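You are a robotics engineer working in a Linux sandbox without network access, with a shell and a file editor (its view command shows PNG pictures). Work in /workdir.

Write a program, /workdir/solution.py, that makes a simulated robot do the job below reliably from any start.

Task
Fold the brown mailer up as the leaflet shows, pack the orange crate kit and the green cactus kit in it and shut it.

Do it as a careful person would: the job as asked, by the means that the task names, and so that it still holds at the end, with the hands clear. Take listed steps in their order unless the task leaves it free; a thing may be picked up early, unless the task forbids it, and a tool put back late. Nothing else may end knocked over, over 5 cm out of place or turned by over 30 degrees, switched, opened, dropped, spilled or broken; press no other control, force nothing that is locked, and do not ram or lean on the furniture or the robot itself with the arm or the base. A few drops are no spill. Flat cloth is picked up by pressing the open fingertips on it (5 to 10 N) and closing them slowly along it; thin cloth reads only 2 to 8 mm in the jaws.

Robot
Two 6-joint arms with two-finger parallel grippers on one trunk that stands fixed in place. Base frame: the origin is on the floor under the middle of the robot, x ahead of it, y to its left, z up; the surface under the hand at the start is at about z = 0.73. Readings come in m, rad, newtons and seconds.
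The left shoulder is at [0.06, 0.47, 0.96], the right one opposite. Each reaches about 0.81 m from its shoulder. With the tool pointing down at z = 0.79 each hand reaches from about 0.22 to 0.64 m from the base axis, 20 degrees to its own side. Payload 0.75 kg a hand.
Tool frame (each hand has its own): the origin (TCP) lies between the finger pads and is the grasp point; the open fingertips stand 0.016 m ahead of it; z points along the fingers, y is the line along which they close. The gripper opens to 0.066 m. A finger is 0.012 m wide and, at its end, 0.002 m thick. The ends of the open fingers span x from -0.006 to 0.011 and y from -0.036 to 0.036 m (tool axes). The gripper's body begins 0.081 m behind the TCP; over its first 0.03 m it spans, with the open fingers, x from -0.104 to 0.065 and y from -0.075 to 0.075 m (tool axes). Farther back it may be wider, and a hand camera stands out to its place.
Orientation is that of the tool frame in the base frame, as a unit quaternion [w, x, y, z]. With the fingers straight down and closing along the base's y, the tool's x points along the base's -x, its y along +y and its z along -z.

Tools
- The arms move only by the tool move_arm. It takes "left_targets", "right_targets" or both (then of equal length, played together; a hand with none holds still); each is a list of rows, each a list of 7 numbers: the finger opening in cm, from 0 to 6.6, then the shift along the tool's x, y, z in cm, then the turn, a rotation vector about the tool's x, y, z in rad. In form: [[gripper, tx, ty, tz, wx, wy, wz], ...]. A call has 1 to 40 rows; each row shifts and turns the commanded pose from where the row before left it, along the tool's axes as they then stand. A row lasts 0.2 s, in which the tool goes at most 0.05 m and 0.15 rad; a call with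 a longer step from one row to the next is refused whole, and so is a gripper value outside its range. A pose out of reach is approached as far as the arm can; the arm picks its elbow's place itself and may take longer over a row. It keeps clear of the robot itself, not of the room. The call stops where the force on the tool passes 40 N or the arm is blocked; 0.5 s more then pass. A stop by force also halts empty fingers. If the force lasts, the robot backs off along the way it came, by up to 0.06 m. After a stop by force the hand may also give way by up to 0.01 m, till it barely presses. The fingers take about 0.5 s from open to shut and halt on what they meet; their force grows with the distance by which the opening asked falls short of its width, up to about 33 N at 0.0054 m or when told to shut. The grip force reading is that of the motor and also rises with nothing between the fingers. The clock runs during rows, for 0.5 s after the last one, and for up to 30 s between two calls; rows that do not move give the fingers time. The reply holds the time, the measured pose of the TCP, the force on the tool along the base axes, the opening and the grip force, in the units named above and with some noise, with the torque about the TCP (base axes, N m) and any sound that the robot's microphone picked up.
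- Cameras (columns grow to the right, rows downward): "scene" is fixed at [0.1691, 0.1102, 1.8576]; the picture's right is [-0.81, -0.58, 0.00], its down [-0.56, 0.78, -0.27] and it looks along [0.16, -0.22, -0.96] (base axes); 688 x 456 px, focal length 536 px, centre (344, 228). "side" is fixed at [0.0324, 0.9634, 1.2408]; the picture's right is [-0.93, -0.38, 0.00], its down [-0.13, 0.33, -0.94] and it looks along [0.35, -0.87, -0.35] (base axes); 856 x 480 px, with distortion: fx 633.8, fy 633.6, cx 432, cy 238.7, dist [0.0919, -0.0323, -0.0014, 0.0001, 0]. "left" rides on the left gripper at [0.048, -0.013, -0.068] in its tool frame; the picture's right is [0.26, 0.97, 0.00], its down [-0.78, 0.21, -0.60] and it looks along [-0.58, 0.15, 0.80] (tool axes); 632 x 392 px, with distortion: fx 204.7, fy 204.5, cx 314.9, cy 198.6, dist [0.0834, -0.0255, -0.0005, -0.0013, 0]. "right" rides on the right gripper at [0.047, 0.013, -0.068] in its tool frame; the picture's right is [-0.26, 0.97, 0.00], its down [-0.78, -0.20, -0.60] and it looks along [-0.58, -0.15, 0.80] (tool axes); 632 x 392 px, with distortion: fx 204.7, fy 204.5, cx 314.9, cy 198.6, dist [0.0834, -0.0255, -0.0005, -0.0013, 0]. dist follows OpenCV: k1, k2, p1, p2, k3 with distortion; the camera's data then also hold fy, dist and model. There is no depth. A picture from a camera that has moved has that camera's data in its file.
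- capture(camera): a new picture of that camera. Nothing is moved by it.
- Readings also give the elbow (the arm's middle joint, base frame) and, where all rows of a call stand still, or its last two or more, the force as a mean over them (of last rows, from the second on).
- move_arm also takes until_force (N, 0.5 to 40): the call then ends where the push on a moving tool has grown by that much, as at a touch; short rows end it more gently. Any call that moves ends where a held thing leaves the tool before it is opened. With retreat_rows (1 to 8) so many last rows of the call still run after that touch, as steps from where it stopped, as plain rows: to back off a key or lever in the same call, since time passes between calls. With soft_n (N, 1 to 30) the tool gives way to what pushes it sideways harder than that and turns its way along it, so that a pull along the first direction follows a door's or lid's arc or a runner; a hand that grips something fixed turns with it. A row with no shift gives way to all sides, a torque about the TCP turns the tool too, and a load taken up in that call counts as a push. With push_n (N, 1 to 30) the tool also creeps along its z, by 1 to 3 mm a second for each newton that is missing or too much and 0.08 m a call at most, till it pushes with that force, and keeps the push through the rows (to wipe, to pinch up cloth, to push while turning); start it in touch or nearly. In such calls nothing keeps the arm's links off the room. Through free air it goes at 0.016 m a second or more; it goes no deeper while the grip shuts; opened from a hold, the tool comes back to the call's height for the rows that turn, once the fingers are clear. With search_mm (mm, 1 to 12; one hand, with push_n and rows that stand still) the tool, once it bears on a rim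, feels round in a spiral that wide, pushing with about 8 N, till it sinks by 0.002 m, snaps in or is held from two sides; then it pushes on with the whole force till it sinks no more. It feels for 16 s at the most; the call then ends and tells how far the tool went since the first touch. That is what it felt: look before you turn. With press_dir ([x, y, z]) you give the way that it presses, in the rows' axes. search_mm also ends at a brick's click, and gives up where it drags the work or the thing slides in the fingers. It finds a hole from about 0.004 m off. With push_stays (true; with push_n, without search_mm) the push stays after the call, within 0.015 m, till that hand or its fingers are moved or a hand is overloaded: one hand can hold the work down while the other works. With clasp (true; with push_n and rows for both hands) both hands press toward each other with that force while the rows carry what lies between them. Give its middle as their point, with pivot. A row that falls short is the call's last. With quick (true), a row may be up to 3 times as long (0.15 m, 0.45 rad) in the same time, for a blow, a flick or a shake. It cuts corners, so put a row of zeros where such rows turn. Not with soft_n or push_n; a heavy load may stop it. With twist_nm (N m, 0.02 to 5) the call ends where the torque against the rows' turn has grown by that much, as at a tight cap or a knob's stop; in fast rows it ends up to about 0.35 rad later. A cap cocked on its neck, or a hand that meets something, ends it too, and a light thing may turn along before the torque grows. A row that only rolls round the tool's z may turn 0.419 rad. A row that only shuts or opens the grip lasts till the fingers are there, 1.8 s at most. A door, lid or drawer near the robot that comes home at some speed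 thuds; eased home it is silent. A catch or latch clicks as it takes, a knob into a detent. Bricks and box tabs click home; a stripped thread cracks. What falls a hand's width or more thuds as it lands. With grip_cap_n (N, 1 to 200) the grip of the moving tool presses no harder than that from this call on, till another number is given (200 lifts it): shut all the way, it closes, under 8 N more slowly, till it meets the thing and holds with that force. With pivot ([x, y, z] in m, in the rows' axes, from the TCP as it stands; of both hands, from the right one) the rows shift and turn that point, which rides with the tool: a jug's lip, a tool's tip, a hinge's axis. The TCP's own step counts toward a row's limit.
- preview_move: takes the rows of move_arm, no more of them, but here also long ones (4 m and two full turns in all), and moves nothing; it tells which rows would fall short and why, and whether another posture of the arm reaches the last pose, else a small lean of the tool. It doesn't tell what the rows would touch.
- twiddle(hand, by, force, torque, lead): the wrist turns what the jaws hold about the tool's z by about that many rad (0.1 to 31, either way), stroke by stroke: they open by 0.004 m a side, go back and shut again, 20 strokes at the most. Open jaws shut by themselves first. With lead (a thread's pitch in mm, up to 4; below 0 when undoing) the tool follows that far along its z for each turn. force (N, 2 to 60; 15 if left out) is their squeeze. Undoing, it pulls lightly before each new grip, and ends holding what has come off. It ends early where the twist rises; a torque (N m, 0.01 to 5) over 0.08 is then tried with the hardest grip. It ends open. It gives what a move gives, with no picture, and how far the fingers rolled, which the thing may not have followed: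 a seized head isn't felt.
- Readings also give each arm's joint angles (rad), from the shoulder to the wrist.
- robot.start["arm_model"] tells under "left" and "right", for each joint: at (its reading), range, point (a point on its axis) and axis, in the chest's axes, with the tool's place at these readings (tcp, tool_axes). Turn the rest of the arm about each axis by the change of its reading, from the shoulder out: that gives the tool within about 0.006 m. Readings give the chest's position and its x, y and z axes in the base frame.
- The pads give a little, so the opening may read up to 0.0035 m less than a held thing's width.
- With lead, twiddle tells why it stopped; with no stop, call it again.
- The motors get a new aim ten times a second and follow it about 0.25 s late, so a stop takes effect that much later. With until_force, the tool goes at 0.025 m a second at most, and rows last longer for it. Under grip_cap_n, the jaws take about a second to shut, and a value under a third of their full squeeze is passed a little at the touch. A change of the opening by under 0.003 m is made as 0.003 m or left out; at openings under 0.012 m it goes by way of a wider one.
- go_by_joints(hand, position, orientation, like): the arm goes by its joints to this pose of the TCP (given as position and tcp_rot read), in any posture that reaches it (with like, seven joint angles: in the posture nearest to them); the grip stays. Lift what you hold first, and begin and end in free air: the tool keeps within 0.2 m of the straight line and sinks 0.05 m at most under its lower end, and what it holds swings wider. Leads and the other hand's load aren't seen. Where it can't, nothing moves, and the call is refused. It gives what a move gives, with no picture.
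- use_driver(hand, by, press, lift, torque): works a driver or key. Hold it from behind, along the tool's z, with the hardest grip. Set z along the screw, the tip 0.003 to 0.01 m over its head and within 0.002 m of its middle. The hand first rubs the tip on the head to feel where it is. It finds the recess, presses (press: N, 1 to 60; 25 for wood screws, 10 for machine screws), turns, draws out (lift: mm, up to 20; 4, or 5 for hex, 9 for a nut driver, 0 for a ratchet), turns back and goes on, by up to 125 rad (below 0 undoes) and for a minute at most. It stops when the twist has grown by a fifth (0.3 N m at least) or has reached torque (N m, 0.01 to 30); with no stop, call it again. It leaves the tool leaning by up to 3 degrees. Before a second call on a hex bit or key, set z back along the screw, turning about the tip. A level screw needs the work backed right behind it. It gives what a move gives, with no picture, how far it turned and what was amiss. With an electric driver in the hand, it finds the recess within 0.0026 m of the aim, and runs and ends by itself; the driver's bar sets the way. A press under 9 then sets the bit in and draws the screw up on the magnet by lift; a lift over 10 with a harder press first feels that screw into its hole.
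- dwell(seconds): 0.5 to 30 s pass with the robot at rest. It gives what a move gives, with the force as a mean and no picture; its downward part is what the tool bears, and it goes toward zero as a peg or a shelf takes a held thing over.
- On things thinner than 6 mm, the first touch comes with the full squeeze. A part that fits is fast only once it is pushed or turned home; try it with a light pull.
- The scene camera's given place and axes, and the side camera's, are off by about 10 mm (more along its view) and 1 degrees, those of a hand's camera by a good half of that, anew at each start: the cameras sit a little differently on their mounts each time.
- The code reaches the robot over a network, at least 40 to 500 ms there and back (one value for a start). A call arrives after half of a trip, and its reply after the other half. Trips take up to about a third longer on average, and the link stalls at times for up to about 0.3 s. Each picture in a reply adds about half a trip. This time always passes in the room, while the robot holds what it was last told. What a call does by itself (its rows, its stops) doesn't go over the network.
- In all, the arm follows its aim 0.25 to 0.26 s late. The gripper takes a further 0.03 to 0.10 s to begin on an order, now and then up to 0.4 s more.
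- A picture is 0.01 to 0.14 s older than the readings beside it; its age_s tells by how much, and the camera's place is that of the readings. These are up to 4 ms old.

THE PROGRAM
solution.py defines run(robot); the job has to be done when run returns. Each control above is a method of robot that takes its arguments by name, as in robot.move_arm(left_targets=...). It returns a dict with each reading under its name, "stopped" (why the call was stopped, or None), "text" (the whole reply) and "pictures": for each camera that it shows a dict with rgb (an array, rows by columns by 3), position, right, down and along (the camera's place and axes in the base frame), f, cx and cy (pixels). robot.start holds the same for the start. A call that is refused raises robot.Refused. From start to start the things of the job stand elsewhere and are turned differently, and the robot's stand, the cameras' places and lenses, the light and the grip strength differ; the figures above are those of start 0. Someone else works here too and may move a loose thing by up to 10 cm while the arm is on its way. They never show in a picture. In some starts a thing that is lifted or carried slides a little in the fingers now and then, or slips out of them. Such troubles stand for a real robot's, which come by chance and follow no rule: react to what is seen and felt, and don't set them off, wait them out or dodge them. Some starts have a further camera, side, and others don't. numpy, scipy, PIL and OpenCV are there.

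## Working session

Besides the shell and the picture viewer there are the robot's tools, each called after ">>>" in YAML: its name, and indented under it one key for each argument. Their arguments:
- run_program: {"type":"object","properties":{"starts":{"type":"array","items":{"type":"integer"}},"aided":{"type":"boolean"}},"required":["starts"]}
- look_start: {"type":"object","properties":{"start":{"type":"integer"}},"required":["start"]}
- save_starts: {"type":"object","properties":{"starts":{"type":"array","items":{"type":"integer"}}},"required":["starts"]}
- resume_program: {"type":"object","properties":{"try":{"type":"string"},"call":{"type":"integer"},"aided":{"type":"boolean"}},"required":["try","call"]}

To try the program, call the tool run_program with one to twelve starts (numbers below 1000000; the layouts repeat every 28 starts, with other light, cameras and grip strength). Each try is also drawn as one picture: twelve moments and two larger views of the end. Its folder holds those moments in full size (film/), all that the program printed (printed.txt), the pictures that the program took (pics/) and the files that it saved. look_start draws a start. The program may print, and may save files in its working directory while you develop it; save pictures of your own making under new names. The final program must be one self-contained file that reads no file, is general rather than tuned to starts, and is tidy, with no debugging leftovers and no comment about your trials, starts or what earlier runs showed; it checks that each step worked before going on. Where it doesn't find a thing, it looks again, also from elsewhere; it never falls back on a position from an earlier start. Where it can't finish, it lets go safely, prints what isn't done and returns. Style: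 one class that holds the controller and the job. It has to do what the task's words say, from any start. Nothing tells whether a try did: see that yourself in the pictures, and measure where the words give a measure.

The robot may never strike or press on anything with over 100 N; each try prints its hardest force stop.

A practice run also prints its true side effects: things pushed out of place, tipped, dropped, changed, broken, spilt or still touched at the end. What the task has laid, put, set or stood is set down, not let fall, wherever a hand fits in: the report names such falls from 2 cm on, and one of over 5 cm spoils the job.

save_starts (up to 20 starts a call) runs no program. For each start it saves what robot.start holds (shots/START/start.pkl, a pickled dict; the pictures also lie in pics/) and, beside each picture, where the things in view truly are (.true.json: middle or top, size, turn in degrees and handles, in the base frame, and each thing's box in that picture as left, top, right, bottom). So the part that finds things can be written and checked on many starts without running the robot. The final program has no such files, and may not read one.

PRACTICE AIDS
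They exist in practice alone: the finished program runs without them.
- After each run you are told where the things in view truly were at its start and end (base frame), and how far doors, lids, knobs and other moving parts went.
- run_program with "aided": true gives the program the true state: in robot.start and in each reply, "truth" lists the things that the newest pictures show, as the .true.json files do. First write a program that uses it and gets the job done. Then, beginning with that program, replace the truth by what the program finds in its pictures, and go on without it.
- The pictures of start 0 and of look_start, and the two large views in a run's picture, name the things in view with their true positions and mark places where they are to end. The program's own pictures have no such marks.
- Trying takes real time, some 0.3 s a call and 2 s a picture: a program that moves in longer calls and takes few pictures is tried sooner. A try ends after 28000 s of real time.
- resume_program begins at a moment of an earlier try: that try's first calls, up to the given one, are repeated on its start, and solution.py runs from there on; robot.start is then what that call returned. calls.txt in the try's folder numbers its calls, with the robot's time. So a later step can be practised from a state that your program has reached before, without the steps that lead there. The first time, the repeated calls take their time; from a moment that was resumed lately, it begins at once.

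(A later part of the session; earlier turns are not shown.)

```bash
cd /workdir; wc -l src/*.py dev/*.py
```

```text
   125 src/a_base.py
    99 src/b_mailer.py
   129 src/c_vision.py
    11 src/l_init.py
   129 src/m_motion.py
   109 src/n_seeing.py
   156 src/o_hands.py
    88 src/p_blank.py
   112 src/q_kits.py
   179 src/r_walls.py
   216 src/s_sides.py
   100 src/v_lid.py
    39 src/x_job.py
    10 dev/build.py
  1500 dev/core.py
    33 dev/data.py
    71 dev/dbg.py
    35 dev/dry.py
     8 dev/ed.py
    59 dev/exp1.py
    21 dev/exp10.py
    32 dev/exp11.py
    27 dev/exp12.py
    25 dev/exp13.py
    27 dev/exp14.py
    56 dev/exp15.py
    29 dev/exp16.py
    38 dev/exp17.py
    78 dev/exp18.py
    22 dev/exp19.py
    52 dev/exp2.py
    46 dev/exp20.py
    10 dev/exp21.py
    38 dev/exp22.py
    23 dev/exp23.py
    21 dev/exp24.py
    13 dev/exp25.py
    14 dev/exp26.py
    23 dev/exp27.py
    26 dev/exp28.py
    12 dev/exp29.py
    63 dev/exp3.py
    13 dev/exp30.py
    35 dev/exp31.py
    33 dev/exp32.py
    37 dev/exp33.py
    67 dev/exp34.py
    37 dev/exp35.py
    15 dev/exp36.py
    31 dev/exp37.py
    27 dev/exp38.py
    77 dev/exp4.py
   117 dev/exp5.py
   151 dev/exp6.py
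    58 dev/exp7.py
    44 dev/exp8.py
    48 dev/exp9.py
    71 dev/flat.py
   137 dev/geo.py
    16 dev/kin.py
   143 dev/lib.py
     7 dev/looks.py
    10 dev/mock.py
    12 dev/pics.py
    89 dev/run.py
     4 dev/show.py
    18 dev/tile.py
  5201 total
```

```bash
cd /workdir; cat src/s_sides.py src/o_hands.py
```

```text
class Sides:
    def raise_side(self, hand):
        """Pries a side flap up and swings it against the ears; it springs back to where the jaws can get under it."""
        def under(outer, top, inner, along):
            x, z = ([88, 1.5] + 63 * ray(outer) + 7 * ray(outer + top)
                    + along * ray(outer + top + inner) + 3.5 * ray(outer + top + inner - 90))
            return self.spot(hand, (x, 0, max(z, 3)), 180, 45, 90)

        outer, top, inner = (own(hand, name) for name in ("outer", "top", "inner"))
        if self.fold[inner] + self.fold[top] + 2 * self.fold[outer] < 7:
            self.pry(hand, self.swinger(hand, "inner", 0, 90), 62, 42, 8)
            self.fold[inner] = 10
        first = under(0, 0, 10, 50)
        self.fly(gap=0, **{hand: [self.spot(hand, (250, 0, 55), 180, 55, 90), self.beside(hand, first, 30, 0, -4)]})
        self.move(speed=0.07, **{hand: [raised(first, -4), under(6, 5, 20, 42), under(20, 8, 30, 38), under(40, 8, 30, 38),
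                                        under(60, 8, 28, 38), under(80, 8, 28, 38)]})
        self.move(speed=0.12, **{hand: [under(60, 5, 20, 38), under(40, 0, 15, 38), under(30, 0, 10, 42)]})
        self.fold.update({outer: 32, top: 6, inner: 19})
        self.fly(gap=0.057, **{hand: [self.beside(hand, under(30, 0, 10, 42), 45, 0, -10),
                                      self.spot(hand, (255, -10, 90), 180, 50, 90)]})
        self.look(outer, top, inner)
        expect(self.fold[outer] >= 18, "the side flap did not come up")

    def on_strip(self, hand, outer, slope, back=0, gap=0, push=0):
        """A key frame with the inner wall between the fingers and their tips at the outer wall's top crease."""
        x, z = [88, 1.5] + 63 * ray(outer) + (back - 1) * ray(slope)
        frame = self.spot(hand, (x, -18, z), 180, slope, 90) @ pose(rotation=turn(1, min(11 - 0.3 * slope, 0)))
        return frame, gap / 1000, self.toward(hand, -push * np.insert(ray(outer), 1, 0))

    def curl_side(self, hand):
        """Clamps the inner wall and the narrow top strip as one, and bends the crease that they hang on."""
        def at(*key, **more):
            return self.on_strip(hand, *key, **more)

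        start = self.angle(hand, "outer")
        slope = max(start + 8, 42)
        self.move(speed=0.1, **{hand: [at(start, slope + 10, 85, 60), at(start, slope + 8, 40, 56),
                                       at(start, slope + 2, 0, 40), at(start, slope, 0, 14)]})
        expect(self.pinch(hand), "the jaws missed the side flap")
        self.move(spin=0.5, rest=2, **{hand: [at(start - 3, slope + 15, push=2), at(24, 76, push=3),
                                              at(14, 88, push=3), at(8, 96, push=2)]})
        self.probe("twist")
        self.move(speed=0.1, **{hand: [at(22, 86), at(34, 80)]})
        self.grip(hand, 0.04)
        self.fold.update({own(hand, "outer"): 30, own(hand, "top"): 42, own(hand, "inner"): 12})
        self.move(speed=0.15, **{hand: self.on_strip(hand, 34, 80, 75, 50)})
        self.fly(gap=0.057, **{hand: [self.spot(hand, (225, -10, 115), 180, 60, 90), self.spot(hand, (215, 0, 70), 180, 47, 90)]})
        self.look(*(own(hand, name) for name in ("outer", "top", "inner")))
        expect(self.angle(hand, "top") + self.angle(hand, "inner") > 35, "the side flap did not curl")

    def hold_upright(self, hand, wall, force):
        """Pinches a wall's folded ear from above, draws the wall upright by it and presses the ear on the floor.

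        Without a force it eases the wall back instead, to where friction keeps it.
        """
        ear, sign = wall + " ear", 1 if wall == "back" else -1

        def at(angle, height=0):
            point = self.on(hand, ear, (123, sign * (89 - 2.5 * sign), 1.5), {wall: angle, ear: 90})
            frame = self.spot(hand, point + [0, -0.18 * height, height], 180, 90, -90)
            return frame @ pose(rotation=turn(1, angle - 70 if wall == "back" else 82 - angle))

        self.fly(gap=0.056, **{hand: at(self.fold[wall], 45)})
        self.look(wall)
        start = self.fold[wall]
        self.move(speed=0.12, **{hand: [self.beside(hand, at(start), 3, 0, 0), (at(start), 0.012)]})
        expect(self.pinch(hand), f"the jaws missed the {ear}")
        self.move(speed=0.04, spin=0.3, rest=1,
                  **{hand: [(at(a), 0, [0, 0, -max(force, 4) * n / 3]) for n, a in enumerate(np.linspace(start, 94, 4))]})
        self.fold[wall] = 91
        if not force:
            self.move(speed=0.02, spin=0.15, rest=1, **{hand: at(87)})
            self.fold[wall] = 84

    def leave_ear(self, hand):
        frame = self.goal[hand][0]
        self.move(**{hand: frame})
        self.grip(hand, 0.038)
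        self.move(speed=0.1, **{hand: frame @ pose(mm(0, 0, -60))})

    def across_side(self, hand, pad, slope, gap, force=(0, 0)):
        """A key frame with the jaws across a side wall; the outer fingertip and the force are given as (x, z)."""
        x, z = pad + gap / 2 * ray(slope + 90)
        frame = self.spot(hand, (x, np.interp(slope, [46, 57, 85], [8, -16, -9]), z), 180, slope, 90)
        frame = frame @ pose(rotation=turn(1, np.interp(slope, [50, 80], [-5, -21])))
        return frame, gap / 1000, self.toward(hand, [force[0], 0, force[1]])

    def behind_side(self, hand, outer, slope, below, push):
        """A key frame with the outer fingertip behind the outer wall, so far below its top."""
        pad = [88, 1.5] + 63 * ray(outer) + 1.5 * ray(outer - 90) - below * ray(max(slope, outer))
        return self.across_side(hand, pad, slope, 57, push * ray(outer + 90))

    def astride_side(self, hand, height, slope, gap, down=2.0, inward=0.0):
        return self.across_side(hand, np.array([89.5, height]), slope, gap, (-inward, -down))

    def close_side(self, hand):
        """Comes in low: the upper fingertip tips the inner wall over the ears, which brings the outer wall against them."""
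        entry = [self.across_side(hand, np.array(pad), 44, 57) for pad in ((220, 16), (160, 16))]
        self.fly(gap=0.057, **{hand: entry[0][0]})
        self.move(speed=0.08, **{hand: entry[1:] + [self.behind_side(hand, *key) for key in (
            (26, 44, 8, 1), (40, 44, 10, 1.5), (52, 46, 12, 1.5))]})
        self.fold.update({own(hand, "outer"): 80, own(hand, "top"): 54, own(hand, "inner"): 20,
                          own(hand, "back ear"): 86, own(hand, "front ear"): 86})
        self.probe("closed")

    def roll_over(self, hand):
        """The lower fingertip stands the outer wall up, the upper one swings the inner wall down behind the ears."""
        self.move(speed=0.08, **{hand: [self.behind_side(hand, *key) for key in (
            (70, 50, 13, 1.5), (82, 54, 14, 2), (91, 57, 16, 2.5))]})
        self.probe("up")
        self.fold.update({own(hand, "outer"): 90, own(hand, "top"): 81, own(hand, "inner"): 98,
                          own(hand, "back ear"): 90, own(hand, "front ear"): 90})
        for keys in (((46, 65, 60, 1.5, 2), (34, 73, 55, 2, 1.5), (26, 78, 47, 3, 1)),
                     ((20, 83, 36, 3, 0), (18, 87, 26, 3, 0))):
            self.move(speed=0.04, **{hand: [self.astride_side(hand, *key) for key in keys]})
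            self.probe("in")
            expect(self.lag(hand) < 0.018, "the side wall does not roll")

    def clamp_side(self, hand, force=0, lean=0):
        """Shuts the jaws on a rolled side wall and leaves them, without force, where they have got to."""
        frame = self.astride_side(hand, 22, 90 + lean, 10)[0]
        self.move(**{hand: (frame, None, [0, 0, -force])})
        expect(0.005 < self.grip(hand, 0) < 0.014, "the side wall does not close")
        self.move(**{hand: pose(self.tip(hand)[:3, 3], frame[:3, :3])})
        self.probe("clamped")

    def rock(self, hand):
        """Rocks the clamped jaws inward: that shears the inner wall down, and its tabs find their slots as it is let go."""
        def at(lean, force):
            return pose(point, self.astride_side(hand, 22, 90 + lean, 10)[0][:3, :3]), None, [0, 0, -force]

        point = self.goal[hand][0][:3, 3]
        self.move(spin=0.3, rest=2, **{hand: [(self.goal[hand][0], None, [0, 0, -6]), at(9, 6)]})
        self.probe("rocked")
        self.move(spin=0.3, **{hand: at(5, 3)})
        self.grip(hand, 0.022)
        self.move(**{hand: at(0, 0)})
        self.probe("opened")

    def carry(self, hand, place):
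        """Moves the box by a finished side wall to a place, and turns it square."""
        self.clamp_side(hand)
        held = inv(self.mailer()) @ self.goal[hand][0]
        self.state[PART["mailer"]] = *place, rad(-90)
        self.doubt(0.004, 2)
        self.move(speed=0.06, spin=0.3, **{hand: self.mailer() @ held})
        self.grip(hand, 0.03)

    def tamp(self, hand):
        """Presses on a rolled wall from above, harder and harder, until its tabs drop in."""
        rim = self.spot(hand, (84.5, -7, 67), 180, 86, 90) @ pose(rotation=turn(1, -21))
        self.grip(hand, 0)
        self.fly(**{hand: raised(rim, 14)})
        for force in (4, 8, 14, 20):
            self.move(speed=0.04, rest=2, **{hand: [rim, (rim, 0, [0, 0, -force])]})
            self.probe(f"tamp {force}")
            if "click" in self.heard:
                break
        self.lift(hand, by=30)

    def fold_side(self, hand):
        """Stands the outer wall up, rolls the inner wall over the ears and presses its tabs into the floor.

        The walls must stand upright for that. Until a finished side keeps them so, the other hand holds
        the back wall during the roll, and then draws the front wall's ear into the lightly clamped side.
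        """
        holder, first, self.heard = OTHER[hand], not self.latched, ""
        self.hold_floor(holder, 15 if first else 24, -17, 68, SIDES_AT, 0.008 if first else 0.02)
        self.fly(gap=OPEN, **{hand: self.spot(hand, (190, -20, 110), 180, 80, 90)})
        self.raise_side(hand)
        self.curl_side(hand)
        self.close_side(hand)
        if first:
            self.lift(holder, by=100)
            self.fly(gap=0.04, **{holder: [self.spot(holder, (70, -40, 140), 180, 85, 150),
                                           self.spot(holder, (90, -40, 140), 180, 90, 0)]})
            self.hold_upright(holder, "front", 0)
            self.leave_ear(holder)
            self.probe("front")
            self.hold_upright(holder, "back", 13)
            self.look()
        self.roll_over(hand)
        self.clamp_side(hand, 4)
        if first:
            self.grip(hand, 0, 12)
            self.probe(f"eased {self.readings[hand + '_grasp_force']}")
            self.leave_ear(holder)
            self.hold_upright(holder, "front", 16)
            self.probe("drawn")
            self.grip(hand, 0)
            self.move(**{holder: (self.goal[holder][0], 0, [0, 0, -7])})
        self.rock(hand)
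        for _ in range(2):
            if "click" not in self.heard:
                self.clamp_side(hand, lean=-5)
                self.rock(hand)
        self.move(speed=0.1, **{hand: (raised(self.goal[hand][0], 62), 0.03)})
        if "click" not in self.heard:
            self.tamp(hand)
        if "click" in self.heard:
            self.latched.add(hand)
        if first:
            self.leave_ear(holder)
            self.fly(**{holder: self.spot(holder, (140, -40, 140), 180, 90, 0)})
        else:
            self.leave_floor(holder)
        self.stand_by(holder)
        if hand in self.latched:
            self.fly(gap=0.04, **{hand: self.astride_side(hand, 85, 90, 10)[0]})
            self.look()
            self.carry(hand, SIDES_AT if first else PACKING_AT)
            self.lift(hand, by=70)
        self.fly(**{hand: self.spot(hand, (150, -25, 130), 180, 80, 80)})
        self.stand_by(hand)
        self.look(*(own(hand, name) for name in ("outer", "top", "inner")), "back", "front")
        return hand in self.latched
WORK = pose([0.338, -0.045, TABLE], turn(2, -90))      # where the blank is folded: its lid away from the robot


class Hands:
    def spot(self, hand, point, azimuth=180, slope=90, roll=90, frame=None):
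        """A fingertip pose in the mailer's frame (mm, degrees), given for the right hand, mirrored for the left."""
        mirror = np.diag([SIDE[hand], 1, 1])
        tool = mirror @ facing(azimuth, slope, roll) @ np.diag([1, SIDE[hand], 1])
        return (self.mailer() if frame is None else frame) @ pose(mirror @ mm(*point), tool)

    def toward(self, hand, vector):
        """A direction in the mailer's frame, given for the right hand, in base axes."""
        return self.mailer()[:3, :3] @ np.multiply(vector, [SIDE[hand], 1, 1])

    def beside(self, hand, frame, *by):
        return shifted(frame, self.toward(hand, mm(*by)))

    def angle(self, hand, name):
        return self.fold[own(hand, name)]

    def on(self, hand, name, point, change):
        """Where a point of a panel (mm, in the flat blank) goes if some creases change; all as for the right hand."""
        mirror = np.array([SIDE[hand], 1, 1])
        fold = self.fold | {own(hand, key): angle for key, angle in change.items()}
        return folded(own(hand, name), point * mirror, fold) * mirror

    def nip(self, hand, name, point, heading, change=(), up=1, back=0, lift=0):
        """A pose with the pads on a panel's faces and the fingers pointing along a heading in its plane."""
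        mirror = np.diag([SIDE[hand], 1, 1])
        along, across = np.r_[ray(heading), 0], np.array([0, 0, up])
        tool = mirror @ np.c_[np.cross(across, along), across, along] @ np.diag([1, SIDE[hand], 1])
        fold = self.fold | {own(hand, key): angle for key, angle in dict(change).items()}
        place = mirror @ (mm(*point, 1.5 + lift) - along * back / 1000)
        return self.mailer() @ panel_frames(fold)[own(hand, name)] @ pose(place, tool)

    def route(self, hand, frames):
        """These poses, with more between them so that the wrist's joints turn evenly and it never passes straight."""
        back = inv(self.shoulder[hand])
        last = self.goal[hand][0]
        q = inverse(back @ last, self.planned[hand])
        for frame in frames:
            end = inverse(back @ frame)
            count = int(np.abs(end - q)[3:].max() / 0.4) + 1
            for share in np.arange(1, count) / count:
                here, joints = back @ between(last, frame, share), q + share * (end - q)
                for _ in range(6):
                    here[:3, :3] = between(here, forward(joints)[0], 0.6)[:3, :3]
                    joints[:3] = inverse(here)[:3]
                yield self.shoulder[hand] @ pose(here[:3, 3], forward(joints)[0][:3, :3])
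            yield frame
            last, q = frame, end

    def fly(self, gap=None, rest=0, **goals):
        """A move through free air."""
        paths = {h: [(frame, gap) for frame in self.route(h, g if isinstance(g, list) else [g])]
                 for h, g in goals.items()}
        self.move(speed=0.24, spin=0.72, rest=rest, free=True, **paths)

    def stand_by(self, *hands):
        """Takes hands to where they are clear of the mailer and see it."""
        self.fly(gap=0.04, **{h: self.spot(h, (190, -10, 160), 180, 72, 60) for h in hands})

    def hold(self, hand, point, *tool, gap=0, force=16):
        """Presses the fingertips on the card that lies flat, after a last look from above."""
        self.fly(gap=gap, **{hand: raised(self.spot(hand, (*point, 3), *tool), 30)})
        self.look()
        frame = self.spot(hand, (*point, 3), *tool)
        self.move(speed=0.06, **{hand: [frame, (frame, gap, [0, 0, -force])]})

    def lift(self, *hands, by=60):
        """Takes the force off, then rises."""
        self.move(speed=0.15, **{h: [self.goal[h][0], raised(self.goal[h][0], by)] for h in hands})

    def slide(self, hand, by):
        """Slides what the hand presses on. Returns how far the fingertips went."""
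        frame, gap, force = self.goal[hand]
        start, end = self.tip(hand), shifted(frame, by)
        pull = force - 0.2 * force[2] * unit(by)
        self.move(speed=0.1, **{hand: [(frame, gap, pull), (end, gap, pull), (end, gap, force)]})
        went = (self.tip(hand) - start)[:2, 3]
        self.move(**{hand: (shifted(frame, np.r_[went, 0]), gap, force)})
        return went

    def drag(self, hand, place, within=0.012):
        """Slides the mailer, under the hand that holds it, to a place that it is too far from."""
        way = place - self.state[PART["mailer"]][:2]
        if norm(way) > within:
            self.state[PART["mailer"]][:2] += self.slide(hand, np.r_[way, 0])
            self.doubt(0.004 + 0.05 * norm(way), 2 + 20 * norm(way))
            self.look()

    def pinch(self, hand):
        """Shuts the jaws. Returns whether there is one layer of card between them."""
        return 0.0008 < self.grip(hand, 0) < 0.004

    def swinger(self, hand, name, place, roll, slope=79):
        """Makes key frames that put the outer pad's tip under a panel, at a radius and angle about its crease."""
        _, point, axis, _ = PANELS[own("right", name)]
        out = np.array([-axis[1], axis[0], 0])
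        crease = np.r_[point + place * np.abs(axis), 0]
        azimuth = np.degrees(np.arctan2(-out[1], -out[0]))

        def key(radius, angle, height=0.0, push=0.0, gap=OPEN):
            root, tip = self.on(hand, name, crease + np.outer([0, radius], out), {name: angle})
            frame = self.spot(hand, tip + [0, 0, height], azimuth, slope, roll)
            across = frame[:3, 1] * np.sign(frame[2, 1])
            return shifted(frame, across * gap / 2), gap, self.toward(hand, push * unit(root - tip))
        return key

    def pry(self, hand, key, reach, degrees, squeeze):
        """Lifts a flat panel by its edge: the pad stands on the table, presses on the edge and swings up with it."""
        self.fly(gap=OPEN, **{hand: key(reach + 4, 0, 25)[0]})
        self.look()
        self.move(speed=0.04, **{hand: [key(reach + 4, 0, -1), key(reach, 0, -1)]})
        frame, gap, force = self.goal[OTHER[hand]]

        def braced(*keys):
            return {hand: list(keys), OTHER[hand]: [(frame, gap, force - 0.8 * k[2] * [1, 1, 0]) for k in keys]}

        self.move(**braced(*[key(reach, 0, -1, push) for push in np.linspace(0, squeeze, 4)[1:]]))
        self.move(**braced(*[key(reach, angle, 0, squeeze) for angle in np.linspace(5, degrees, int(degrees / 6))]))
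        self.move(**braced(key(reach, degrees), key(reach + 10, degrees, 4), key(reach + 20, degrees, 8)))

    def crease(self, hand, name, point, heading, up, top, rest, upright=0):
        """Takes a flap of the lid by its faces, bends it to `top` and follows it as it springs back to `rest`.

        Meanwhile the back wall may be drawn upright by some degrees.
        """
        def at(angle, back=0, drawn=0):
            return self.nip(hand, name, point, heading, {name: angle, "back": self.fold["back"] + drawn}, up, back)

        self.fly(gap=0.04, **{hand: at(self.angle(hand, name), 60)})
        self.look(own(hand, name))
        start = self.angle(hand, name)
        self.move(speed=0.12, **{hand: [at(start, 50), at(start)]})
        expect(self.pinch(hand), f"the jaws missed the {name}")
        there, back = np.linspace([start, 0, 0], [top, 0, upright], 9), np.linspace([top, 0, upright], [rest, 0, 0], 5)
        self.move(speed=0.08, **{hand: [at(*key) for key in (*there, *back)]})
        self.fold[own(hand, name)] = rest
        self.grip(hand, 0.03)
        self.move(speed=0.15, **{hand: at(rest, 60)})

    def withdraw(self):
        """Lets go of everything and backs both hands out, along their fingers, to above the mailer."""
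        self.move(rest=2, **{h: (self.goal[h][0], min(max(self.goal[h][1], self.readings[h + "_finger_gap"] + 0.008), OPEN))
                             for h in HANDS})
        for hand in sorted(HANDS, key=lambda h: -self.tip(h)[2, 3]):
            frame = self.goal[hand][0]
            here = apply(inv(self.mailer()), frame[:3, 3])
            if abs(here[0]) < 0.17 or here[2] < 0.1:
                back = np.clip((0.11 - here[2]) / max(-frame[2, 2], 0.1), 0.05, 0.11)
                frame = frame @ pose([0, 0, -back])
                frame = shifted(frame, [0, 0, max(TABLE + 0.11 - frame[2, 3], 0)])
                self.move(speed=0.1, **{hand: frame})
            self.fly(**{hand: shifted(frame, [0, -SIDE[hand] * 0.06, 0.02])})
        self.fly(gap=0.04, **{h: self.spot(h, (230, 20, 170), 180, 75, 60, WORK) for h in HANDS})
```

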